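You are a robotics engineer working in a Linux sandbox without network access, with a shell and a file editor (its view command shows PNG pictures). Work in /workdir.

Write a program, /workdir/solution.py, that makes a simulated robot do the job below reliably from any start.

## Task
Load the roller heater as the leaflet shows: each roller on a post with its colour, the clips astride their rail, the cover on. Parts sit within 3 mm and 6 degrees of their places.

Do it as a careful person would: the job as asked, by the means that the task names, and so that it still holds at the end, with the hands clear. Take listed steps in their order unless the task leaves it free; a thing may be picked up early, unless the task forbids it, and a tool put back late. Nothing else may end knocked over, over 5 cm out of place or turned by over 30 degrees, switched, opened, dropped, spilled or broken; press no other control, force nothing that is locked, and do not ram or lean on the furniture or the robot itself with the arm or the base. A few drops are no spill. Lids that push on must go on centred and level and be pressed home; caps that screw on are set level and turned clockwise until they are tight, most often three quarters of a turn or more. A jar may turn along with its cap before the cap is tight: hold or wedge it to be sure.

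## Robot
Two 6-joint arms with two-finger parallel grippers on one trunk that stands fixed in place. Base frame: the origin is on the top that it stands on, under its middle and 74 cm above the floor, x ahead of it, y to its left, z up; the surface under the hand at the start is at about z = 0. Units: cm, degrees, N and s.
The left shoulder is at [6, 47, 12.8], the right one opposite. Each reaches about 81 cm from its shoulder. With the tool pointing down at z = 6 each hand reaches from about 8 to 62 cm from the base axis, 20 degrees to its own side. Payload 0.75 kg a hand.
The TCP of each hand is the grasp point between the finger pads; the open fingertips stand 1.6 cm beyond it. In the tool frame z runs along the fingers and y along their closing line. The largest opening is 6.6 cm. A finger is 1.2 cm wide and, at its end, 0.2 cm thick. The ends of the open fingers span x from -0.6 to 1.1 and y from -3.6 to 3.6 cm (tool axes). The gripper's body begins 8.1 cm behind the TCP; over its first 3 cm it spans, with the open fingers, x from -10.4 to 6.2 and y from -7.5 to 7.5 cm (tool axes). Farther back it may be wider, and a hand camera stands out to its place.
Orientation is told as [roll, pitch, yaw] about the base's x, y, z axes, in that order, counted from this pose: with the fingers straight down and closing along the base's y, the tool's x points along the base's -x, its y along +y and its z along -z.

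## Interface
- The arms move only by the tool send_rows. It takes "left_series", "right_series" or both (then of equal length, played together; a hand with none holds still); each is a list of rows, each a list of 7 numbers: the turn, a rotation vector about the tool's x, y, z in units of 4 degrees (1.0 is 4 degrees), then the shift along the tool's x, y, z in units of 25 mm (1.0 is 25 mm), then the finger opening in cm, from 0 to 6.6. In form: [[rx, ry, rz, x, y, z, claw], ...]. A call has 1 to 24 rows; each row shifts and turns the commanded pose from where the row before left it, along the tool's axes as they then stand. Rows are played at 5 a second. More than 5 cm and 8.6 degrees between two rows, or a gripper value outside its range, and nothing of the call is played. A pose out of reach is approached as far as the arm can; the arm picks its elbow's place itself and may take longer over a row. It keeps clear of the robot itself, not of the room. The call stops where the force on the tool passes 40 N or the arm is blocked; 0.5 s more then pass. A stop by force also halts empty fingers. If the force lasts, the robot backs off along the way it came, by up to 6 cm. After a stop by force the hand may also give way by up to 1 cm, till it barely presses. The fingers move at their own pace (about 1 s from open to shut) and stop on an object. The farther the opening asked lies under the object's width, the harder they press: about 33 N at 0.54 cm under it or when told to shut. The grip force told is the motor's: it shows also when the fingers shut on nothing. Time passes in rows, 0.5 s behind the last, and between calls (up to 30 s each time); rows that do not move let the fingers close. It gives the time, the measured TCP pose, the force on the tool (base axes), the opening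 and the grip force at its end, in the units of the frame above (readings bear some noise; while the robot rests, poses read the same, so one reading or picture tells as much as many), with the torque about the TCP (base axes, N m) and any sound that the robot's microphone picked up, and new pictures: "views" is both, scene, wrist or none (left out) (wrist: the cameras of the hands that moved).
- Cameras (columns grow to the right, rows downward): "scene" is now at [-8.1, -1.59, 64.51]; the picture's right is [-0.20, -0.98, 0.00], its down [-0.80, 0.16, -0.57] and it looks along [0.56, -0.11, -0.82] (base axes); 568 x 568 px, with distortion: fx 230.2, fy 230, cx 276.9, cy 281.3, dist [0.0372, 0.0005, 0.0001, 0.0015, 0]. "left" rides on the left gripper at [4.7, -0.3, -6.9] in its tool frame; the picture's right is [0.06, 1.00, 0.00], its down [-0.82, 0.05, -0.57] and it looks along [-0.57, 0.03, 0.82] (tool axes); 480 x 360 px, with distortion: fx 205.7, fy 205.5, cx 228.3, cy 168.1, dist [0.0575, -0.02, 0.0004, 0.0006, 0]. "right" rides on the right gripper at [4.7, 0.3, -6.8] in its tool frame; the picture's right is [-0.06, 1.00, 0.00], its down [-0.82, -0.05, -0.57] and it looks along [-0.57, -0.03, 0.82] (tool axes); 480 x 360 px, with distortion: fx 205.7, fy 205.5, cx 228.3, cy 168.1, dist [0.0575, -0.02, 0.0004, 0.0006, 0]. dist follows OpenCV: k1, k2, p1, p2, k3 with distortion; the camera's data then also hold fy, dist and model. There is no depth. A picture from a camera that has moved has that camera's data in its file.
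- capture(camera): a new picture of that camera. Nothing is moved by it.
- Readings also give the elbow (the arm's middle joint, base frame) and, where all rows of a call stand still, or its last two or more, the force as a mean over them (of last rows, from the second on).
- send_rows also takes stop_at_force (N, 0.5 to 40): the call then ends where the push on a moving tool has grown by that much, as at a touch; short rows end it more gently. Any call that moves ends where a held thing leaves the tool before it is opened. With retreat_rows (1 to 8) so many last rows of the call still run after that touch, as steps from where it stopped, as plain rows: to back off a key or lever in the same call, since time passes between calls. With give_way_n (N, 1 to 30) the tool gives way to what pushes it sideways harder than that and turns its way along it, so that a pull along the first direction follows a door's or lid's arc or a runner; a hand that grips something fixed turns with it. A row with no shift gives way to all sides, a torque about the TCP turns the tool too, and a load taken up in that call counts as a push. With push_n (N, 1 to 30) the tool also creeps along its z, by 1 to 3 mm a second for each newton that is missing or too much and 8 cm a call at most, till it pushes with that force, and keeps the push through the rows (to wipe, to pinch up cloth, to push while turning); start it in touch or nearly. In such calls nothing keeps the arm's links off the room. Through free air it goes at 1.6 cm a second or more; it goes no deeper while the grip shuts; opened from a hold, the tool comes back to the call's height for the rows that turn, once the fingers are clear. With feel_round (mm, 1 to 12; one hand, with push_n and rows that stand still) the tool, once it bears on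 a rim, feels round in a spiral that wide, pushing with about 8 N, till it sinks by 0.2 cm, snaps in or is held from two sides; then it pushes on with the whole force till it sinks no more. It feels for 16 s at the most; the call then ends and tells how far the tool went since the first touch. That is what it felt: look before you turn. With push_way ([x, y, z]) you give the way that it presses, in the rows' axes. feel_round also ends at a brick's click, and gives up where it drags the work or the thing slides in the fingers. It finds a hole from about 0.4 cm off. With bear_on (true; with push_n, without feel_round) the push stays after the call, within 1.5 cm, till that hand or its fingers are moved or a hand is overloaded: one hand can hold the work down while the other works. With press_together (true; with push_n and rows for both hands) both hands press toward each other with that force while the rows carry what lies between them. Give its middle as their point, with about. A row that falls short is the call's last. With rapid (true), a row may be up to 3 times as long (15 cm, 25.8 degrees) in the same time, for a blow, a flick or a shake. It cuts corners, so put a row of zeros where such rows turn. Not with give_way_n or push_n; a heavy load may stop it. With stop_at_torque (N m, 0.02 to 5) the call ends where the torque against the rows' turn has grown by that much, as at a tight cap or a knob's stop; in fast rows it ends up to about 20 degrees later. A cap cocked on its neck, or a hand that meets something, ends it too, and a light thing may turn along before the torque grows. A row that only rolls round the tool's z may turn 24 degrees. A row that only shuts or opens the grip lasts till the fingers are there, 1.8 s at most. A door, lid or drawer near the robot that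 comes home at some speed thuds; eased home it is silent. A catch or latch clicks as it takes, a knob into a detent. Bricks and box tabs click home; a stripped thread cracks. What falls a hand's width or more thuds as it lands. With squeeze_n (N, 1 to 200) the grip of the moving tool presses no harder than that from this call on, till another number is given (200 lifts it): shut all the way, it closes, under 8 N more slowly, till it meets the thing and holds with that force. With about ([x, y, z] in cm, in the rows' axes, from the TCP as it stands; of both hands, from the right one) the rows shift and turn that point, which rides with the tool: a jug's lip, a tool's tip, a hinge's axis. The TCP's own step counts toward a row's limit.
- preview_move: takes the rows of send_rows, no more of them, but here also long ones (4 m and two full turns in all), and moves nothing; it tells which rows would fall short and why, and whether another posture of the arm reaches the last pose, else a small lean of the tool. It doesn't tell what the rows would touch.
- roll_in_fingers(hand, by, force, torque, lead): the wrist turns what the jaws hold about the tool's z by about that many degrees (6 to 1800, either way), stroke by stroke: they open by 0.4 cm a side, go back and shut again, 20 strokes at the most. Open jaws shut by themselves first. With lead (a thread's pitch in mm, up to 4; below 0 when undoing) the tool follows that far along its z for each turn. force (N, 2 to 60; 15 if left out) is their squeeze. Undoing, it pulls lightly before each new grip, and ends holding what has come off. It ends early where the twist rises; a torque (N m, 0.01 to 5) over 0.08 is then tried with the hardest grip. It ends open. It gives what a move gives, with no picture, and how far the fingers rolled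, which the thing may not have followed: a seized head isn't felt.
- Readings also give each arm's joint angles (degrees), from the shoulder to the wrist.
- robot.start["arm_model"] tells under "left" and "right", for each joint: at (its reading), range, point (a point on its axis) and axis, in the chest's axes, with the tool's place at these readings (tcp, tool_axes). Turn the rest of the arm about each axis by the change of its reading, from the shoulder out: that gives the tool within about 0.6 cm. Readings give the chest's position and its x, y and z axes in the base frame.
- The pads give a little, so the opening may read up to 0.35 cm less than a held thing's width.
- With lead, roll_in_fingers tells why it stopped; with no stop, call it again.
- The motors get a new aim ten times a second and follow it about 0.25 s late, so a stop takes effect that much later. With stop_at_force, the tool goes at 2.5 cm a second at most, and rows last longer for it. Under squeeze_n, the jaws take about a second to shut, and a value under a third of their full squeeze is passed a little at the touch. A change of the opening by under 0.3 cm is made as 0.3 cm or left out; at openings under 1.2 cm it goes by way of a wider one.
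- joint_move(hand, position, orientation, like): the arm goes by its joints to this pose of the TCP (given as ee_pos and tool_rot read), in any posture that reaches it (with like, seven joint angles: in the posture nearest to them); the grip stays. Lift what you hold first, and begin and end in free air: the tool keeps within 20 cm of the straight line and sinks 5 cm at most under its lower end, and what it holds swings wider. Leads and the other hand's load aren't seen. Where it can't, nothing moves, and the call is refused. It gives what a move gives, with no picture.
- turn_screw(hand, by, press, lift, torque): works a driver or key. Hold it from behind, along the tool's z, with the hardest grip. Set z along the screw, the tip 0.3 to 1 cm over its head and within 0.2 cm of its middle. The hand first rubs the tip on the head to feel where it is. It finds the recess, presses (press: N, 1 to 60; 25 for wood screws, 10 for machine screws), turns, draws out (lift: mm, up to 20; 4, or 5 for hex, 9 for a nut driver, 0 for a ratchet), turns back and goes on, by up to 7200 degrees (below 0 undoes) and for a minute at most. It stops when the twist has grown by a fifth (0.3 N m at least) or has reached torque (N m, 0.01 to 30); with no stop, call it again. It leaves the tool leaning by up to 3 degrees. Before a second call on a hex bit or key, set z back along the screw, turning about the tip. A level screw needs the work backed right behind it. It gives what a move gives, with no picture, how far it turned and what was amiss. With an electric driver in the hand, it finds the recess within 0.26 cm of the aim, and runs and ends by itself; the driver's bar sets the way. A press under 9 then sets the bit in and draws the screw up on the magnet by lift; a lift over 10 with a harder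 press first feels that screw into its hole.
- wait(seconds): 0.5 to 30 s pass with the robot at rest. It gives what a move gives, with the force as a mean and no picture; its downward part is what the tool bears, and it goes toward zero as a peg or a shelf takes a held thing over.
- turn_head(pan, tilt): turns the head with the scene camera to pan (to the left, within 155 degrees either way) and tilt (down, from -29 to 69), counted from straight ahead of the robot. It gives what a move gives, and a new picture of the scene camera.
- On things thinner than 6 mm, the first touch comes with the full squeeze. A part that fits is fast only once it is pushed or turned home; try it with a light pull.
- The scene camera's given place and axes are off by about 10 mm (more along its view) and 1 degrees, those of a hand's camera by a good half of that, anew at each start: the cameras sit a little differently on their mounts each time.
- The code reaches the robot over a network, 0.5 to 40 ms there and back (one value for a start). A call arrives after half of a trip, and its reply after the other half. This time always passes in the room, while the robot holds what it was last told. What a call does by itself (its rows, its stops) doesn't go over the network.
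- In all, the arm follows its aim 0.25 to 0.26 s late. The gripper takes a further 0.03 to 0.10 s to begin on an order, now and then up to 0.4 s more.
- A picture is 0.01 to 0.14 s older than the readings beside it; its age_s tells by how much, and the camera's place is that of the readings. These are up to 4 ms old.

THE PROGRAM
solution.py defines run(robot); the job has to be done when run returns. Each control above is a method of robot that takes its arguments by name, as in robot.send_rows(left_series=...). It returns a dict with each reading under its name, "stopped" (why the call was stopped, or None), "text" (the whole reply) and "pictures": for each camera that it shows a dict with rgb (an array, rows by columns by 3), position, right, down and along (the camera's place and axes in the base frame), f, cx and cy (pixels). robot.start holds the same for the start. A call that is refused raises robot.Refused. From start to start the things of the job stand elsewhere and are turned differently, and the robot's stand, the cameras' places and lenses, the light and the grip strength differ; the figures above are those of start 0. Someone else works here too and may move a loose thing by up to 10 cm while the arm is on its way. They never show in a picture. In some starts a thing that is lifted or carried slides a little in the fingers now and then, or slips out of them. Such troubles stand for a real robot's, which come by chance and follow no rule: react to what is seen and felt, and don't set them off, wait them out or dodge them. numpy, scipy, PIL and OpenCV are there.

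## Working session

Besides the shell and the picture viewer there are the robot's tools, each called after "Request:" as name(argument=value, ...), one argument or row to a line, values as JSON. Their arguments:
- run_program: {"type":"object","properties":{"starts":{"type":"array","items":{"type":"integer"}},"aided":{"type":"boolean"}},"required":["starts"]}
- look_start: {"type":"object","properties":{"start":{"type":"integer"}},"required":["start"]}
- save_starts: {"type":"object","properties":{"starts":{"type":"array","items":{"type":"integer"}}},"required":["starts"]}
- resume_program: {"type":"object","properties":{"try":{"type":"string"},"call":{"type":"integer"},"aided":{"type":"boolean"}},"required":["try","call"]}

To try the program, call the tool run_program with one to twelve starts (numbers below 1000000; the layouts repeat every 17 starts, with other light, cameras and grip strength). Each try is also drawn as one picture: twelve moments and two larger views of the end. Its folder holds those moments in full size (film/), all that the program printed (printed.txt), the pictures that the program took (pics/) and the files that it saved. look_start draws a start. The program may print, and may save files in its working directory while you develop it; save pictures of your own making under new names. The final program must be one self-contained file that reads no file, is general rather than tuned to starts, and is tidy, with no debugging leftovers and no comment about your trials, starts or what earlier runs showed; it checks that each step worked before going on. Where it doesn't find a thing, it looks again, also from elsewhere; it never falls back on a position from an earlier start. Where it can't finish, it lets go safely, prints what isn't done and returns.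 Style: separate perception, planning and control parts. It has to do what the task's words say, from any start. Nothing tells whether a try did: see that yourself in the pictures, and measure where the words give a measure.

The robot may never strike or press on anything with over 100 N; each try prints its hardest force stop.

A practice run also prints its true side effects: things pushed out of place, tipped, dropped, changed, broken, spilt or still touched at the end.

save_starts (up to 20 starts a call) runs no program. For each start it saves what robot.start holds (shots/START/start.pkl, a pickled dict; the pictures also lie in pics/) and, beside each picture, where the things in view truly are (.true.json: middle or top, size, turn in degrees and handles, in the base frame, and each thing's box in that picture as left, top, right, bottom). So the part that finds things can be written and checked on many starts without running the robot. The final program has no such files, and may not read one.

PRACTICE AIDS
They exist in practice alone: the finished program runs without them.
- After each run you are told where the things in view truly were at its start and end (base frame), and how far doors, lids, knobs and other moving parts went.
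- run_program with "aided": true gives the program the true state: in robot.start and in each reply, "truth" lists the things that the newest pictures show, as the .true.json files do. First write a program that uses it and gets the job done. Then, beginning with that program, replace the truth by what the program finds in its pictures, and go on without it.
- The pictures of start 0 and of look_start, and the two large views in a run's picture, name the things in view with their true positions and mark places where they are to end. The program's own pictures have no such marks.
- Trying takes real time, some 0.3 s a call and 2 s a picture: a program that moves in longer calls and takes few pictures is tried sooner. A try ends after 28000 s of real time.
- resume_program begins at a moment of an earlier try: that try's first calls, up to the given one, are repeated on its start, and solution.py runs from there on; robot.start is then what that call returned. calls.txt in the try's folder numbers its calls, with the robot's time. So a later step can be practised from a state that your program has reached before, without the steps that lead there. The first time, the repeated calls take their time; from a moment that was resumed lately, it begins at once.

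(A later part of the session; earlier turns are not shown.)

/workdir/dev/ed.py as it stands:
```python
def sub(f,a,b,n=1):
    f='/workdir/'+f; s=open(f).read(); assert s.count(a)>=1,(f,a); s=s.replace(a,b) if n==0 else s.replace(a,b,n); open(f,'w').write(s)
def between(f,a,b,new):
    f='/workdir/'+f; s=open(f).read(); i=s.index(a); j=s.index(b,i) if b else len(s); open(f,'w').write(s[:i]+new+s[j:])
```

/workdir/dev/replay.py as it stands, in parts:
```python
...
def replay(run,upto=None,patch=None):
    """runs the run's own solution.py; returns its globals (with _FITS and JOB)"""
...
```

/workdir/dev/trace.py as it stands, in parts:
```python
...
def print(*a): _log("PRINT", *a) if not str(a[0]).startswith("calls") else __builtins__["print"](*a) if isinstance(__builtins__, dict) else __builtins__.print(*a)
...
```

```bash
cd /workdir; cat src/40_view.py src/45_search.py; cat dev/grab.py dev/show.py dev/raw.py dev/replay.py
```

```text
# =============================================================================
# Perception
# =============================================================================

# Hue range and the saturation over which a colour fades in.
HUES = {PURPLE: (258, 314, 0.15, 0.4), PINK: (318, 368, 0.1, 0.3), GREEN: (135, 205, 0.15, 0.4),
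        YELLOW: (28, 64, 0.42, 0.9), MAROON: (294, 366, 0.12, 0.35)}
TINTS = {PURPLE: (0.25, -0.8, 0.55), PINK: (0.65, -0.75, 0.1), GREEN: (-0.8, 0.45, 0.35)}  # away from grey


def ramp(value, low, high):
    return np.clip((value - low) / (high - low), 0, 1)


def likeness(rgb, stuff):
    """How much each pixel of a two-dimensional array looks like that stuff."""
    if stuff == CLEAR:
        return (rgb[..., 2] - rgb[..., 1]) / 25
    if stuff not in HUES:
        return np.log(rgb.mean(-1) + 10) * (-2 if stuff == DARK else 2)
    hue, saturation, value = np.moveaxis(cv2.cvtColor(rgb, cv2.COLOR_RGB2HSV), -1, 0)
    first, last, pale, full = HUES[stuff]
    inside = (last - first) / 2 - np.abs(wrap(hue - (first + last) / 2))
    colourful = ramp(saturation * value, 4, 12) * ramp(saturation, 0.08, 0.2)
    if stuff == YELLOW:  # wood is as yellow only where it is paler
        saturation = saturation + 0.016 * (hue - 32)
    like = ramp(inside, -3, 5) * ramp(saturation, pale, full) * colourful
    return like - np.log(rgb[..., 1] / 150 + 0.1) if stuff == MAROON else like


class View:
    """An undistorted picture, the camera's pose, and how far that pose may be off."""

    def __init__(self, picture, camera, doubt):
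        height, width = picture["rgb"].shape[:2]
        self.focal = np.array([picture["f"], picture.get("fy", picture["f"])], float)
        self.centre = np.array([picture["cx"], picture["cy"]], float)
        K = np.array([[self.focal[0], 0, self.centre[0]], [0, self.focal[1], self.centre[1]], [0, 0, 1]])
        u, v = cv2.initUndistortRectifyMap(K, np.array(picture.get("dist", [0.0] * 5), float), None, K,
                                           (width, height), cv2.CV_32FC1)
        self.rgb = cv2.remap(picture["rgb"].astype(np.float32), u, v, cv2.INTER_CUBIC,
                             borderMode=cv2.BORDER_REPLICATE).clip(0, 255)
        self.blind = ((u < 1) | (v < 1) | (u > width - 2) | (v > height - 2)).astype(np.float32)
        self.camera, self.doubt, self.maps = camera, doubt, {}

    @property
    def eye(self):
        return self.camera[:3, 3]

    def project(self, points):
        seen = apply(inverse(self.camera), points)
        return seen[..., :2] / np.maximum(seen[..., 2:], 0.05) * self.focal + self.centre

    def unproject(self, pixels, height):
        """Where the rays through these pixels meet a level plane."""
        flat = (np.asarray(pixels, float) - self.centre) / self.focal
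        rays = np.concatenate([flat, np.ones_like(flat[..., :1])], -1) @ self.camera[:3, :3].T
        return self.eye + rays * (height - self.eye[2]) / np.minimum(rays[..., 2:], -1e-3)

    def sample(self, image, pixels, outside=0.0):
        pixels = np.clip(pixels, -1e4, 1e4).astype(np.float32)
        return cv2.remap(image, pixels[..., 0], pixels[..., 1], cv2.INTER_LINEAR,
                         borderMode=cv2.BORDER_CONSTANT, borderValue=outside)

    def hidden(self, pixels):
        return self.sample(self.blind, pixels, outside=1.0) > 0.01

    def map_of(self, stuff):
        if stuff not in self.maps:
            self.maps[stuff] = likeness(cv2.GaussianBlur(self.rgb, (0, 0), 0.7), stuff)
        return self.maps[stuff]

    def mask(self, outline, margin=3, convex=False):
        """Leave out what lies within this outline of points, or within their hull."""
        pixels = np.clip(self.project(outline), -3000, 3000).round().astype(np.int32)
        pixels = cv2.convexHull(pixels) if convex else pixels
        cv2.fillPoly(self.blind, [pixels], 1.0)
        cv2.polylines(self.blind, [pixels], True, 1.0, 2 * margin)

    def without(self, stuff, things):
        """A copy that leaves out where these things, given as (shape, pose), look like that stuff."""
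        alike = [other for other in HUES if HUES[other][0] < HUES[stuff][1] and HUES[stuff][0] < HUES[other][1]]
        height, width = self.blind.shape
        through = self.unproject(np.stack(np.meshgrid(np.arange(1, width, 3), np.arange(1, height, 3)), -1), 0.0)
        shows = np.zeros(through.shape[:2], np.float32)
        for shape, place in things:
            seen = shape.cast(apply(inverse(place), self.eye), apply(inverse(place), through.reshape(-1, 3)))[1]
            shows[np.isin(seen, alike).reshape(shows.shape)] = 1
        view = copy.copy(self)
        view.blind = np.maximum(self.blind, cv2.resize(cv2.dilate(shows, np.ones((3, 3))), (width, height)))
        return view

    def unveil(self, points):
        """Stretch the contrast so that these points, seen through the milky cover, span dark to white."""
        pixels = self.project(points)[None]
        colours = self.sample(self.rgb, pixels)[~self.hidden(pixels)]
        if len(colours) > 20:
            dark, white = np.percentile(colours, (5, 92), axis=0).astype(np.float32)
            self.rgb, self.maps = (55 + 160 * (self.rgb - dark) / np.maximum(white - dark, 30)).clip(0, 255), {}


class Fit:
    """A shape matched to the edges in a view, from a guessed pose and that guess's covariance."""

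    PIXEL_NOISE = 0.8

    def __init__(self, view, shape, guess, doubt, reaches=(10, 6, 4, 2.5), others=()):
        self.view, self.shape, self.pose, self.others = view, shape, guess, others
        carry = adjoint(inverse(guess) @ view.camera)
        prior = np.linalg.inv(doubt + carry @ view.doubt @ carry.T)
        for reach in reaches:
            self.find_edges(reach)
            for _ in range(4):
                miss, slope = self.misses()
                weight = 1 / (1 + (4 * miss / reach) ** 2) / self.PIXEL_NOISE ** 2
                self.information = slope.T @ (slope * weight[:, None])
                pull = slope.T @ (weight * miss) + prior @ to_twist(inverse(guess) @ self.pose)
                self.pose = self.pose @ from_twist(-np.linalg.solve(self.information + prior, pull))
        self.covariance = np.linalg.inv(self.information + prior)
        self.support = int((np.abs(self.misses()[0]) < 1.0).sum())
        self.share = self.support / max(self.expected, 1)

    def good(self, support, share):
        return self.support >= support and self.share >= share

    def visible_edges(self):
        """The edge points that should show, with their pixels and their outward directions there."""
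        view, shape = self.view, self.shape
        eye = apply(inverse(self.pose), view.eye)
        points, normals, shows = shape.outline(eye)
        pixels = view.project(apply(self.pose, points))
        index = np.flatnonzero(shows & ~view.hidden(pixels[None])[0])
        points, normals, pixels = points[index], normals[index], pixels[index]
        distance = np.linalg.norm(points - eye, axis=1)
        step = normals * (2.0 * distance / view.focal[0])[:, None]
        inner, outer = shape.cast(eye, points - step)[1], shape.cast(eye, points + step)[1]
        keep = ((inner == shape.stuff[index]) | shape.edges_only) & shape.allowed[index, outer]
        for other, place in self.others:
            into = inverse(place) @ self.pose
            for probe in (points - step, points + step):
                depth, stuff = other.cast(apply(into, eye), apply(into, probe))
                keep &= (depth > distance) & (stuff != shape.stuff[index])
        along = unit(view.project(apply(self.pose, points + 0.01 * shape.along[index])) - pixels)
        out = along[:, ::-1] * [1, -1]
        out *= np.sign(((view.project(apply(self.pose, points + 0.01 * normals)) - pixels) * out).sum(1))[:, None]
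        return index[keep], pixels[keep], out[keep]

    def find_edges(self, reach):
        """Search across each visible edge for the step where its stuff ends."""
        index, pixels, out = self.visible_edges()
        self.expected, self.index, self.found, self.out = len(index), index, pixels, out
        if not len(index):
            return
        steps = np.arange(-reach - 2.5, reach + 2.51, 0.5)
        lines = pixels[:, None] + steps[:, None] * out[:, None]
        along = (out[:, ::-1] * [1, -1])[:, None]
        profile = sum(self.view.sample(self.view.rgb, lines + k * along) for k in (-1, 0, 1)) / 3
        profile = cv2.GaussianBlur(profile, (9, 1), 1.4)
        cue = np.zeros(profile.shape[:2], np.float32)
        stuffs = self.shape.stuff[index]
        for stuff in np.unique(stuffs):
            cue[stuffs == stuff] = likeness(profile[stuffs == stuff], stuff)
        jump = np.linalg.norm(profile[:, 2:-4] - profile[:, 4:-2], axis=2)
        drop = ramp(cue[:, :-6] - cue[:, 6:], 0.03, 0.4)
        hidden = self.view.hidden(lines)
        drop[hidden[:, :-6] | hidden[:, 6:]] = 0
        before, here, after = jump[:, :-2], jump[:, 1:-1], jump[:, 2:]
        steps = steps[4:-4]
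        strength = np.where((here >= before) & (here >= after), here * drop[:, 1:-1], 0)
        best = np.arange(len(index)), (np.sqrt(strength) * np.exp(-0.5 * (steps / reach) ** 2)).argmax(1)
        offset = steps[best[1]] + 0.25 * (before - after)[best] / np.minimum((before - 2 * here + after)[best], -1e-6)
        keep = strength[best] > np.where(stuffs == CLEAR, 1.2, 2.5)
        self.index, self.found, self.out = index[keep], (pixels + offset[:, None] * out)[keep], out[keep]

    def misses(self):
        """By how many pixels each edge is missed, and how that changes with a twist of the shape."""
        T = inverse(self.view.camera) @ self.pose
        points = self.shape.outline(inverse(T)[:3, 3])[0][self.index]
        seen = apply(T, points)
        flat, scaled = seen[:, :2] / seen[:, 2:], self.out * self.view.focal
        miss = ((flat * self.view.focal + self.view.centre - self.found) * self.out).sum(1)
        pull = np.c_[scaled, -(scaled * flat).sum(1)] / seen[:, 2:] @ T[:3, :3]
        leeway = np.hypot(1, self.shape.slack[self.index] * self.view.focal[0] / seen[:, 2])
        return miss / leeway, np.c_[np.cross(points, pull), pull] / leeway[:, None]


def grid(radius, step):
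    """Level shifts within a disc."""
    ticks = np.arange(-(radius // step), radius // step + 1) * step
    x, y = np.meshgrid(ticks, ticks)
    inside = np.hypot(x, y) <= radius + 1e-6
    return np.c_[x[inside], y[inside], 0 * x[inside]]


def match(view, shape, T, shifts, stuffs):
    """How well the shape's patches of these stuffs agree with the view, at each shift from T."""
    eye = apply(inverse(T), view.eye)
    toward = unit(shape.middle - eye)
    across = unit(np.cross(toward, [0.6, 0.8, 0.01]))
    ticks = np.linspace(-shape.radius, shape.radius, 25)
    through = shape.middle + np.stack(np.meshgrid(ticks, ticks), -1).reshape(-1, 2) @ [across, np.cross(toward, across)]
    depth, seen = shape.cast(eye, through)
    points = np.where((seen != NOTHING)[:, None], eye + unit(through - eye) * depth[:, None], through)
    solid = ((seen != NOTHING) & (seen != CLEAR)).reshape(25, 25).astype(np.uint8)
    if not solid.any():
        return np.zeros(len(shifts))
    near = cv2.dilate(solid, np.ones((5, 5))).ravel() > 0
    points, seen = points[near], seen[near]
    pixels = view.project(apply(T, points) + shifts[:, None])
    open_to_view = ~view.hidden(pixels)
    weight = open_to_view / np.maximum(open_to_view.sum(1, keepdims=True), 1)
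    score = 0
    for stuff in stuffs:
        value, wanted = view.sample(view.map_of(stuff), pixels), (seen == stuff).astype(float)
        mean, share = (weight * value).sum(1), weight @ wanted
        variances = ((weight * value ** 2).sum(1) - mean ** 2 + 0.005) * (share - share ** 2 + 0.002)
        score = score + ((weight * value) @ wanted - mean * share) / np.sqrt(variances)
    return score / len(stuffs) * np.sqrt(ramp(open_to_view.mean(1), 0.0, 0.6))


def best_shifts(view, shape, starts, shifts, stuffs, count):
    """The best few (score, pose), trying each of the starting poses at each of the shifts."""
    best = []
    for T in starts:
        score = match(view, shape, T, shifts, stuffs)
        best.append((score.max(), shifted(T, shifts[score.argmax()])))
    return sorted(best, key=lambda entry: -entry[0])[:count]


def search(view, shape, starts, radius, step, stuffs, count=1):
    return best_shifts(view, shape, starts, grid(radius, step), stuffs, count)


def turned(T, angles):
    """The pose turned about the vertical through its origin, by each of the angles."""
    return [pose(turn(2, angle) @ T[:3, :3], T[:3, 3]) for angle in angles]


import sys; sys.path.insert(0,'dev')
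import replay, pickle, numpy as np
run,k,name=sys.argv[1],int(sys.argv[2]),sys.argv[3]
S={}
def patch(G):
    def before(*a,**kw):
        if len(G['_CALLS'])==k and 'a' not in S: S['a']=a
    G['_wrap'](G,name,before=before)
G=replay.replay(run,k,patch)
def plain(x):
    if isinstance(x,G['View']): return ('View',{k:v for k,v in vars(x).items() if k!='maps'})
    if isinstance(x,G['Kind']): return ('Kind',G['KINDS'].index(x))
    if isinstance(x,G['Shape']): return ('Shape',G['JOB'].table.loaded)
    if isinstance(x,(list,tuple)): return [plain(y) for y in x]
    return x
pickle.dump(plain(S['a']),open(f'tmp/args_{run}_{k}.pkl','wb'))
"""show.py run call [call...]: draw the fits made on these calls' pictures"""
import sys; sys.path.insert(0,'/workdir/dev')
import load, replay
from load import mont,np
run=sys.argv[1]; ks=list(map(int,sys.argv[2:])); G=replay.replay(run,max(ks)); load.Fit=G['Fit']; ims=[];lab=[]
for k in ks:
    fs=[f for c,w,f in G['_FITS'] if c==k]
    if fs: 
        b=fs[0].view.blind.copy(); ims.append(load.drawfit(fs,2 if len(ks)<5 else 1.33))
    elif k in G['_VIEWS']: ims.append(load.drawfit(G['_VIEWS'][k][0],2 if len(ks)<5 else 1.33))
    else: continue
    lab.append(k)
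mont(ims,2 if len(ks)<5 else 3,'/workdir/tmp/a.png',lab)
"""raw.py run scale call...: the raw pictures of these calls, turned upright; optional crop via env CROP=x0,y0,x1,y1"""
import sys,os; sys.path.insert(0,'/workdir/dev')
import replay, numpy as np, cv2
from mont import mont
run=sys.argv[1]; s=float(sys.argv[2]); ks=list(map(int,sys.argv[3:])); st,C=replay.calls(run); ims=[]
for k in ks:
    for c,p in replay.withpics(run,k,C[k-1][2])['pictures'].items():
        im=p['rgb'] if c=='scene' else p['rgb'][::-1,::-1]
        if os.environ.get('CROP'): a=list(map(int,os.environ['CROP'].split(','))); im=im[a[1]:a[3],a[0]:a[2]]
        ims.append(cv2.resize((255*(im/255)**.8).astype(np.uint8),None,fx=s,fy=s,interpolation=cv2.INTER_CUBIC))
mont(ims,max(1,min(len(ims),1950//ims[0].shape[1])),'/workdir/tmp/a.png',ks)
"""replay a run offline: R=Replay(run); R.go() runs the current sources against the logged replies"""
import pickle,glob,numpy as np,cv2,os
class End(BaseException): pass
def calls(run):
    start,C=pickle.load(open(f'/workdir/runs/{run}/calls.pkl','rb')); return start,C
import functools
@functools.lru_cache(None)
def numbers(run):
    have=sorted({int(os.path.basename(f).split('_')[0]) for f in glob.glob(f'/workdir/runs/{run}/pics/*.png')})
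    ks=[k+1 for k,(n,kw,r) in enumerate(calls(run)[1]) if not isinstance(r,str) and r['pictures']]
    return dict(zip(ks[::-1],have[::-1]))
def withpics(run,k,rep):
    k=numbers(run).get(k,0)
    if not k and not glob.glob(f'/workdir/runs/{run}/pics/000_*.png'): return rep
    rep=dict(rep); rep['pictures']={c:{**p,'rgb':np.ascontiguousarray(cv2.imread(f'/workdir/runs/{run}/pics/{k:03d}_{c}.png')[...,::-1])} for c,p in rep['pictures'].items()}; return rep
class Fake:
    class Refused(Exception): pass
    def __init__(s,run,upto=None):
        s.run=run; st,s.C=calls(run); s.start=withpics(run,0,st); s.k=0; s.upto=upto or len(s.C)
    def __getattr__(s,name):
        def call(**kw):
            if s.k>=s.upto: raise End
            n,k,rep=s.C[s.k]; s.k+=1
            if n!=name: print('diverged at',s.k); raise End
            if isinstance(rep,str): raise s.Refused(rep)
            return withpics(s.run,s.k,rep)
        return call
def replay(run,upto=None,patch=None):
    """runs the run's own solution.py; returns its globals (with _FITS and JOB)"""
    G={'_KEEP':True}; exec(compile(open(f'/workdir/runs/{run}/solution.py').read(),'sol','exec'),G)
    G['_wrap'](G['Job'],'__init__',lambda o,s,*a: G.__setitem__('JOB',s))
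    G['_VIEWS']={}
    G['_wrap'](G['Arm'],'look',lambda o,s: G['_VIEWS'].__setitem__(len(G['_CALLS']),(o,s.tool,s.width,s.hand)))
    if patch: patch(G)
    try: G['run'](Fake(run,upto))
    except End: pass
    return G
```

```bash
cd /workdir; python3 dev/show.py 032_start61 132 139 146 151; grep -n "standing clip" runs/024_start61/trace.txt | head
```

```text
41:  33     standing clip [41.8 -14.1]0.10 [41.8 -14.1]0.10
50:  40     standing clip [41.5 -13.6]0.07 [32.7 -22.7]0.05 [41.3 -13.8]0.07 [41.5 -13.6]0.07 [41.5 -13.6]0.08 [41.3 -13.7]0.07 [41.5 -13.6]0.07
52:  42     standing clip [32.9 -22.4]0.07 [18.8 -43.0]0.06 [33.2 -22.0]0.09 [27.3 -35.0]0.05Traceback (most recent call last):
  File "/workdir/dev/show.py", line 9, in <module>
    b=fs[0].view.blind.copy(); ims.append(load.drawfit(fs,2 if len(ks)<5 else 1.33))
                                          ~~~~~~~~~~~~^^^^^^^^^^^^^^^^^^^^^^^^^^^^^
  File "/workdir/dev/load.py", line 16, in drawfit
    i,px,o=f.visible_edges(); m=dict(zip(f.index,f.misses()[0]))
           ~~~~~~~~~~~~~~~^^
  File "sol", line 602, in visible_edges
  File "sol", line 247, in cast
ValueError: cannot reshape array of size 0 into shape (0,newaxis,3)
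```

View /workdir/tmp/a.png

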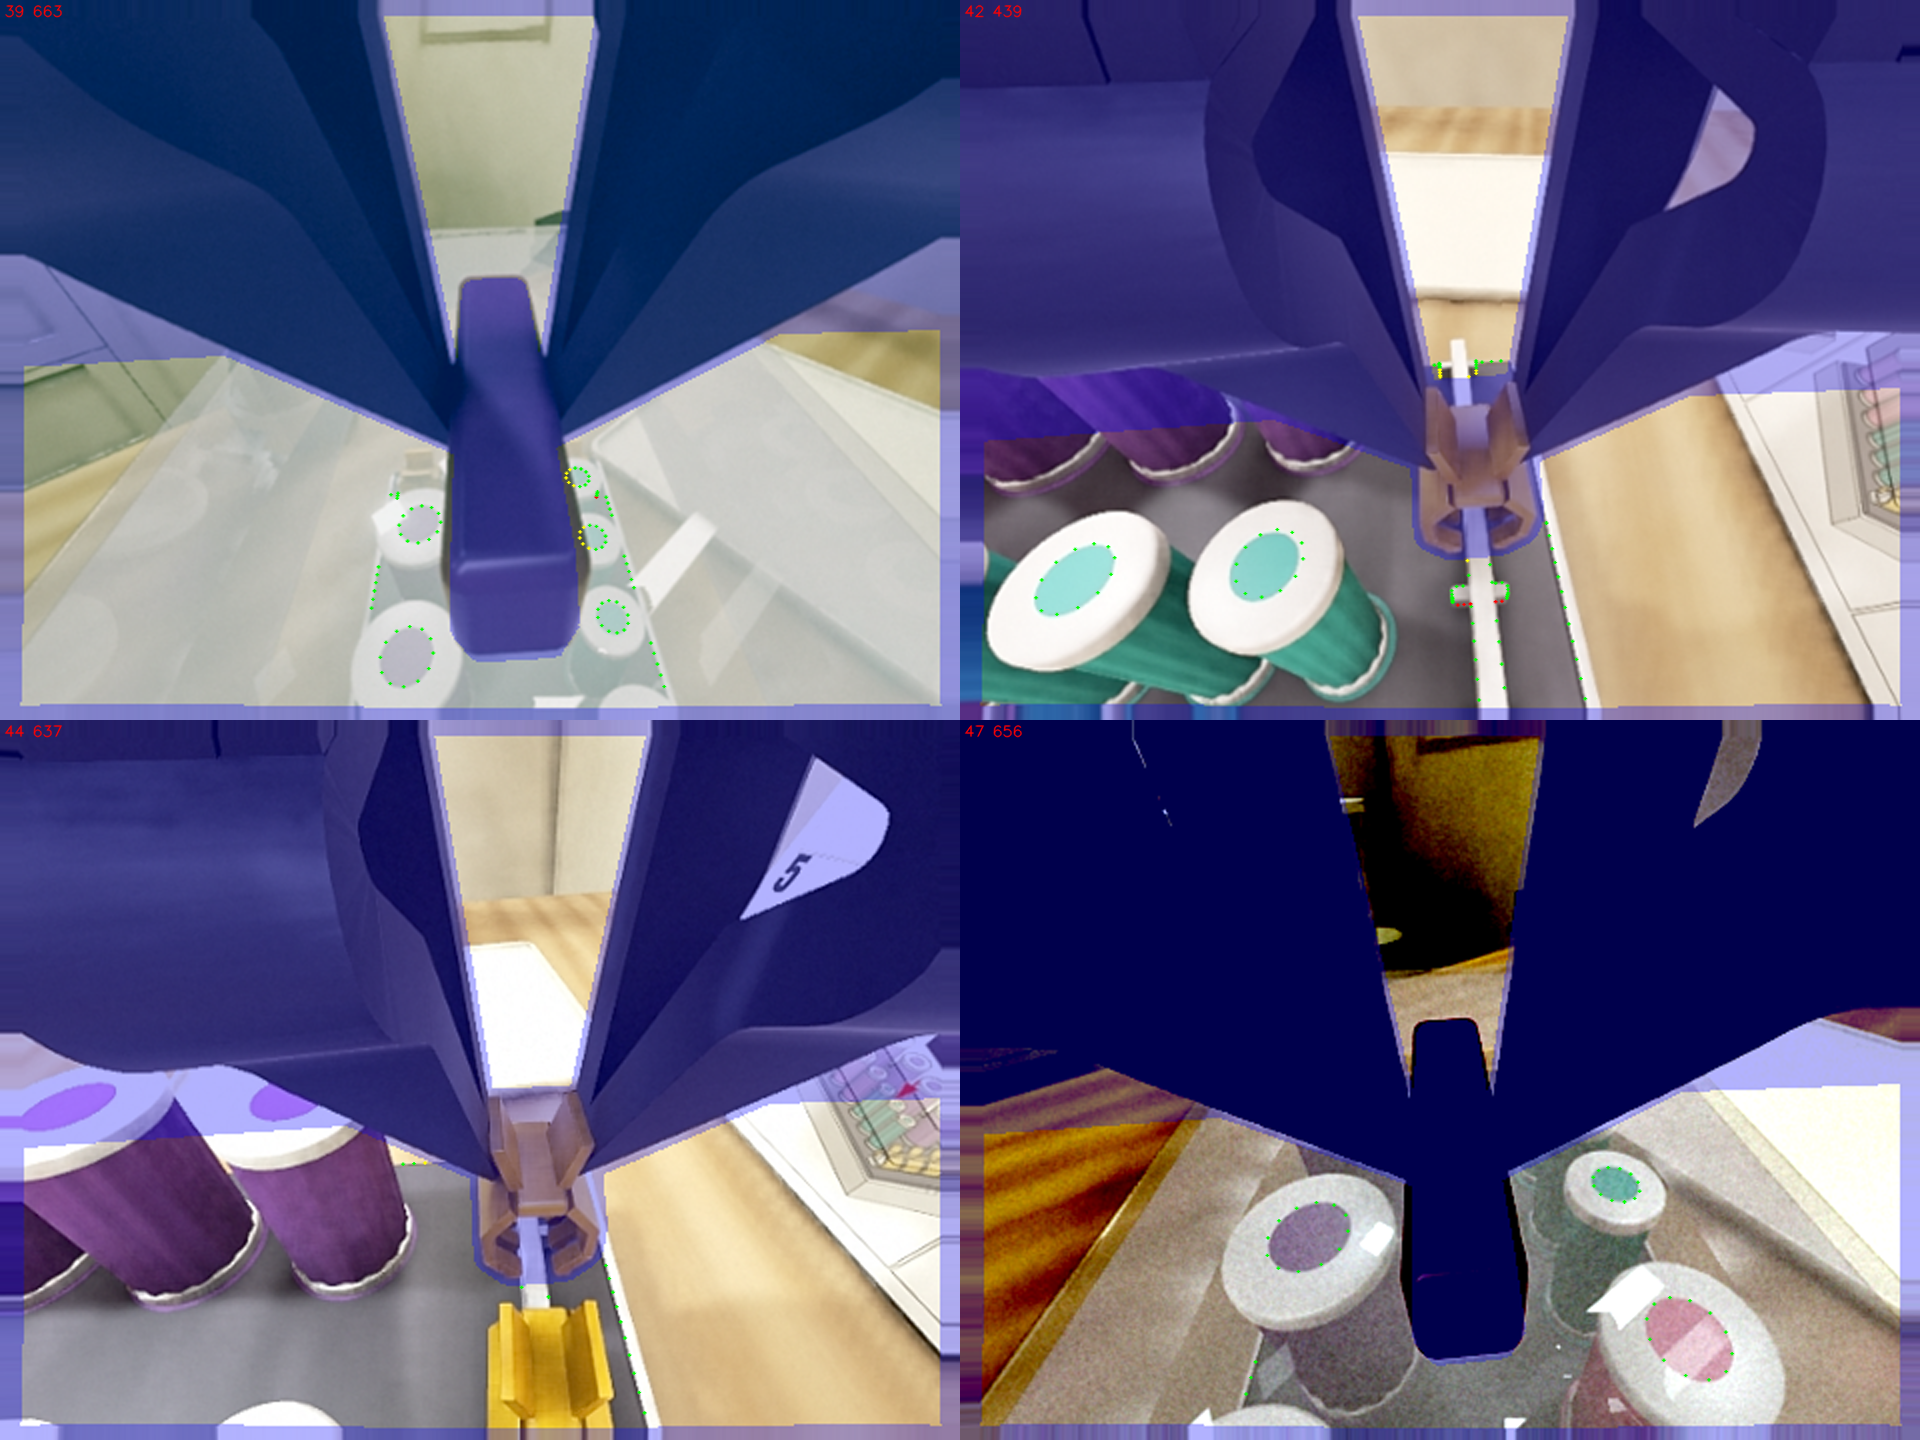

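```bash
cd /workdir; cat src/20_shape.py; cat dev/load.py; CROP=120,100,380,360 python3 dev/raw.py 032_start61 1.85 132 139 146 151
```

```text
# ---- Shapes -----------------------------------------------------------------

STUFFS = ("nothing", "purple", "pink", "green", "yellow", "maroon", "dark", "white", "metal", "clear")
NOTHING, PURPLE, PINK, GREEN, YELLOW, MAROON, DARK, WHITE, METAL, CLEAR = range(len(STUFFS))
ANYTHING = tuple(range(len(STUFFS)))


class Shape:
    """Solids, which may hide each other, and points on their edges, to be matched to a picture.

    An edge point shows on the outline if the outline's normal lies between its two face
    normals. Rounding is the radius that the edge is rounded with; slack is how far it may
    lie off its place, for edges of loose parts.
    """

    def __init__(self):
        self.boxes, self.cylinders, self.edges = [], [], []

    def edge(self, points, along, face_a, face_b, stuff, rounding=0.0, beyond=ANYTHING, side=0, slack=0.0):
        n = len(points)
        vectors = [np.broadcast_to(np.asarray(v, float), (n, 3)) for v in (points, along, face_a, face_b)]
        allowed = np.isin(ANYTHING, beyond) & (np.array(ANYTHING) != stuff)
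        self.edges.append((*vectors, np.full(n, stuff), np.full(n, rounding), np.tile(allowed, (n, 1)),
                           np.full(n, side), np.full(n, slack)))

    def line(self, a, b, count, *faces_and_stuff, **more):
        a, b = np.array(a, float), np.array(b, float)
        self.edge(a + (np.arange(count)[:, None] + 0.5) / count * (b - a), unit(b - a), *faces_and_stuff, **more)

    def circle(self, centre, radius, count, face, stuff, **more):
        angle = np.arange(count) * 2 * np.pi / count
        out = np.stack([np.cos(angle), np.sin(angle), 0 * angle], 1)
        self.edge(centre + out * radius, np.cross(Z, out), out, face, stuff, **more)

    def flanks(self, x, y, z0, z1, radius, count, stuff, **more):
        for side in (-1, 1):
            self.line((x, y, z0), (x, y, z1), count, 0 * Z, 0 * Z, stuff, rounding=radius, side=side, **more)

    def cylinder(self, x, y, z0, z1, radius, stuff):
        self.cylinders.append((x, y, z0, z1, radius, stuff))

    def box(self, centre, half, stuff, spacing=None, rounding=0.0, R=np.eye(3), **more):
        centre, half = np.array(centre, float), np.array(half, float)
        self.boxes.append((centre, half, R, stuff))
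        for i, sign_a, sign_b in itertools.product(range(3), (-1, 1), (-1, 1)) if spacing else ():
            j, k = (i + 1) % 3, (i + 2) % 3
            a, b = sign_a * R[:, j], sign_b * R[:, k]
            round_by = 0.0 if min(a[2], b[2]) < -0.99 else rounding
            middle = centre + a * (half[j] - round_by) + b * (half[k] - round_by)
            reach = R[:, i] * (half[i] - rounding)
            self.line(middle - reach, middle + reach, int(np.ceil(2 * half[i] / spacing)), a, b, stuff,
                      rounding=round_by, **more)

    def finish(self):
        (self.points, self.along, self.face_a, self.face_b, self.stuff, self.rounding, self.allowed,
         self.side, self.slack) = (np.concatenate(column) for column in zip(*self.edges))
        self.edges_only = not self.boxes and not self.cylinders
        self.boxes = [np.array(column) for column in zip(*self.boxes)]
        self.cylinders = np.array(self.cylinders).reshape(-1, 6).T
        opaque = self.points[self.stuff != CLEAR]
        self.middle = (opaque.min(0) + opaque.max(0)) / 2
        self.radius = 1.15 * np.linalg.norm(opaque - self.middle, axis=1).max()
        return self

    def outline(self, eye):
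        """The edge points as seen from eye, their outward normals, and which may be on the outline."""
        normal = unit(np.cross(self.along, self.points - eye))
        outward = np.sign((normal * (self.face_a + self.face_b)).sum(1))
        normal *= np.where(self.side, self.side, outward)[:, None]
        shows = ((normal * self.face_a).sum(1) > -0.02) & ((normal * self.face_b).sum(1) > -0.02)
        return self.points + normal * self.rounding[:, None], normal, shows

    def cast(self, eye, through):
        """How far each ray from eye through a point goes, and the stuff that it meets."""
        rays = unit(through - eye)
        enter, leave = [np.full((len(rays), 1), 1e6)], [np.full((len(rays), 1), 2e6)]
        stuffs = [[NOTHING]]
        with np.errstate(all="ignore"):
            if self.boxes:
                centre, half, R, stuff = self.boxes
                origin = np.einsum("bi,bij->bj", eye - centre, R)
                slope = 1 / (rays @ R.transpose(1, 0, 2).reshape(3, -1)).reshape(len(rays), -1, 3)
                middle, span = -origin * slope, half * np.abs(slope)
                enter.append((middle - span).max(2))
                leave.append((middle + span).min(2))
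                stuffs.append(stuff)
            x, y, z0, z1, radius, stuff = self.cylinders
            origin = np.stack([eye[0] - x, eye[1] - y])
            a, b = (rays[:, :2] ** 2).sum(1, keepdims=True), rays[:, :2] @ origin
            root = np.sqrt(b * b - a * ((origin ** 2).sum(0) - radius ** 2))
            low, high = (z0 - eye[2]) / rays[:, 2:], (z1 - eye[2]) / rays[:, 2:]
            enter.append(np.maximum((-b - root) / a, np.minimum(low, high)))
            leave.append(np.minimum((-b + root) / a, np.maximum(low, high)))
            stuffs.append(stuff.astype(int))
            enter, leave = np.hstack(enter), np.hstack(leave)
            enter = np.where((enter < leave) & (enter > 0), enter, np.inf)
        return enter.min(1), np.concatenate(stuffs)[enter.argmin(1)]


"""exec all source parts into one namespace"""
import glob, pickle, json, time, sys, numpy as np
for _f in sorted(glob.glob('/workdir/src/*.py')): exec(compile(open(_f).read(),_f,'exec'),globals())
from mont import *
np.set_printoptions(precision=3,suppress=True,linewidth=200)
def log(run): return pickle.load(open(f'/workdir/runs/{run}/log.pkl','rb'))
def shot(s): return pickle.load(open(f'/workdir/shots/{s}/start.pkl','rb'))
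def truth(s): return json.load(open(f'/workdir/shots/{s}/pics/000_scene.true.json'))['things']
def drawfit(fits,s=2,flip=True,gamma=.75,blind=True):
    fits=fits if isinstance(fits,(list,tuple)) else [fits]
    v=fits[0].view if isinstance(fits[0],Fit) else fits[0]; im=255*(v.rgb/255)**gamma
    if blind: im=im*(1-.3*v.blind[...,None])+.3*v.blind[...,None]*np.array([0,0,255])
    im=cv2.resize(im.astype(np.uint8),None,fx=s,fy=s,interpolation=cv2.INTER_CUBIC)
    for f in fits:
        if not isinstance(f,Fit): continue
        i,px,o=f.visible_edges(); m=dict(zip(f.index,f.misses()[0]))
        for k,p in zip(i,px):
            c=(255,255,0) if k not in m else (0,255,0) if abs(m[k])<1 else (255,0,0)
            cv2.circle(im,tuple((((p+.5)*s-.5)*16).astype(int)),18,c,-1,cv2.LINE_AA,4)
    return np.ascontiguousarray(im[::-1,::-1]) if flip else im
def crop(im,c,r):
    c=np.array(c).astype(int); return cv2.copyMakeBorder(im,r,r,r,r,0)[max(c[1],0):max(c[1],0)+2*r,max(c[0],0):max(c[0],0)+2*r]
def bundle(build,G,obs,fixed=(),reaches=(6,5,4,3,3,2.5,2.5,2.5),damp=30.):
    """obs: list of [view,pose,doubt,extra]; build(G,extra)->shape"""
    names=[k for k in G if k not in fixed]; T0=[o[1] for o in obs]; G0=dict(G)
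    for R in reaches:
        A=np.eye(len(names))*damp;b=damp*np.array([G[k]-G0[k] for k in names]); keep=[];rs=[]; cache={}
        for o,t0 in zip(obs,T0):
            v,T,D,ex=o
            if ex not in cache: cache[ex]=[build(G,ex)]+[build({**G,k:G[k]+1e-5},ex) for k in names]
            f=Fit.__new__(Fit); f.view=v; f.shape=cache[ex][0]; f.pose=T; f.others=(); f.find_edges(R); r,J=f.misses(); Jg=[]
            for s in cache[ex][1:]: f.shape=s; Jg.append((f.misses()[0]-r)/1e-5)
            Jg=np.array(Jg).T; W=1/(1+(r/(R/4))**2)/.5**2; P=np.linalg.inv(D)
            Hi=np.linalg.inv(J.T@(J*W[:,None])+P); gp=J.T@(W*r)+P@to_twist(inverse(t0)@T); Xm=J.T@(Jg*W[:,None])
            A+=Jg.T@(Jg*W[:,None])-Xm.T@Hi@Xm; b+=Jg.T@(W*r)-Xm.T@Hi@gp; keep.append((Hi,Xm,gp)); rs.append(np.median(np.abs(r)))
        d=-np.linalg.solve(A,b)
        for k,e in zip(names,d): G[k]+=e
        for o,(Hi,Xm,gp) in zip(obs,keep): o[1]=o[1]@from_twist(-Hi@(gp+Xm@d))
    print('res',np.array(rs).round(2)); print({k:round(float(x),3) for k,x in G.items()}); print('sd',dict(zip(names,np.sqrt(np.diag(np.linalg.inv(A))).round(3).tolist())))
    return G
def darkblind(v,thr=60):
    m=(cv2.GaussianBlur(v.rgb.max(2),(0,0),1)<thr).astype(np.uint8); m=cv2.morphologyEx(m,cv2.MORPH_OPEN,np.ones((7,7)))
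    n,l,st,_=cv2.connectedComponentsWithStats(m); m=np.isin(l,[k for k in range(1,n) if st[k,4]>6000])
    v.blind[cv2.dilate(m.astype(np.uint8),np.ones((7,7)))>0]=1; return v
def rawview(r,h,d=(3,.8)): p=r['pictures'][h]; return View(p,read_camera_pose(p),spread(*d))
def zoom(f,size=300,pad=.75):
    im=drawfit(f,4,flip=False); px=(f.view.project(apply(f.pose,f.shape.points))+.5)*4; c=(px.min(0)+px.max(0))/2; r=int(min(700,np.ptp(px,axis=0).max()*pad))
    return np.ascontiguousarray(cv2.resize(crop(im,np.clip(c,0,[im.shape[1]-1,im.shape[0]-1]),r),(size,size),interpolation=cv2.INTER_AREA)[::-1,::-1])
def args(run,k):
    def back(x):
        if isinstance(x,tuple):
            if x[0]=='View': v=View.__new__(View); v.__dict__.update(x[1]); v.maps={}; return v
            return KINDS[x[1]] if x[0]=='Kind' else heater_shape(x[1])
        return [back(y) for y in x] if isinstance(x,list) else x
    return back(pickle.load(open(f'/workdir/tmp/args_{run}_{k}.pkl','rb')))
```

View /workdir/tmp/a.png

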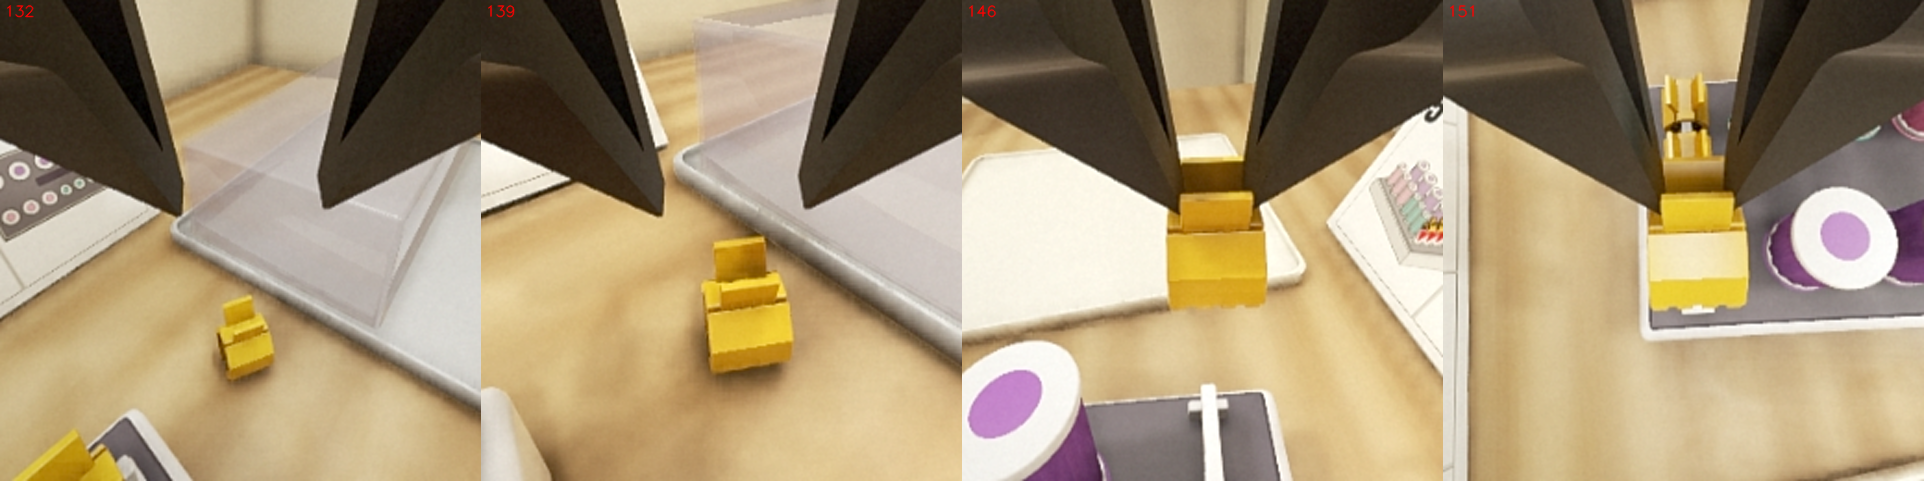

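```bash
cd /workdir; python3 - <<'EOF'
import sys; sys.path.insert(0,'dev')
from ed import *
sub('src/20_shape.py',".reshape(len(rays), -1, 3)",".reshape(len(rays), len(R), 3)")
EOF
cat > tmp/k1.py <<'EOF'
"""collect clip views"""
import sys; sys.path.insert(0,'dev')
import replay, pickle, numpy as np, copy
run=sys.argv[1]; out=[]; depth=[0]
def patch(G):
    def pv(v): 
        d={k:x for k,x in vars(v).items() if k!='maps'}; d['rgb']=d['rgb'].round().astype(np.uint8); d['blind']=d['blind'].astype(bool); return d
    def st(): t=G['JOB'].table; return t.loaded, t.heater
    def a1(o,view,kind,guess,radius,swing=0,others=()):
        if kind is G['CLIP'] and others: out.append(('part',len(G['_CALLS']),pv(view),guess,radius,swing,st(),o and o.pose))
    def a2(o,view,kind,tool,grasp,others):
        if kind is G['CLIP']: out.append(('held',len(G['_CALLS']),pv(view),tool,tuple(grasp),None,st(),o and o.pose))
    G['_wrap'](G,'find_part',a1); G['_wrap'](G,'find_held',a2)
replay.replay(run,None,patch); pickle.dump(out,open(f'tmp/clips_{run}.pkl','wb')); print(run,len(out))
EOF
(for r in 032_start61 024_start56 024_start64 018_start39 018_start44; do OMP_NUM_THREADS=1 python3 tmp/k1.py $r; done) > tmp/k1a.log 2>&1 &
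(for r in 024_start61 024_start65 018_start42 018_start46 018_start47; do OMP_NUM_THREADS=1 python3 tmp/k1.py $r; done) > tmp/k1b.log 2>&1; wait; cat tmp/k1a.log tmp/k1b.log
```

```text
032_start61 41
024_start56 16
024_start64 27
018_start39 16
018_start44 27
024_start61 35
024_start65 19
018_start42 25
018_start46 0
018_start47 24
```

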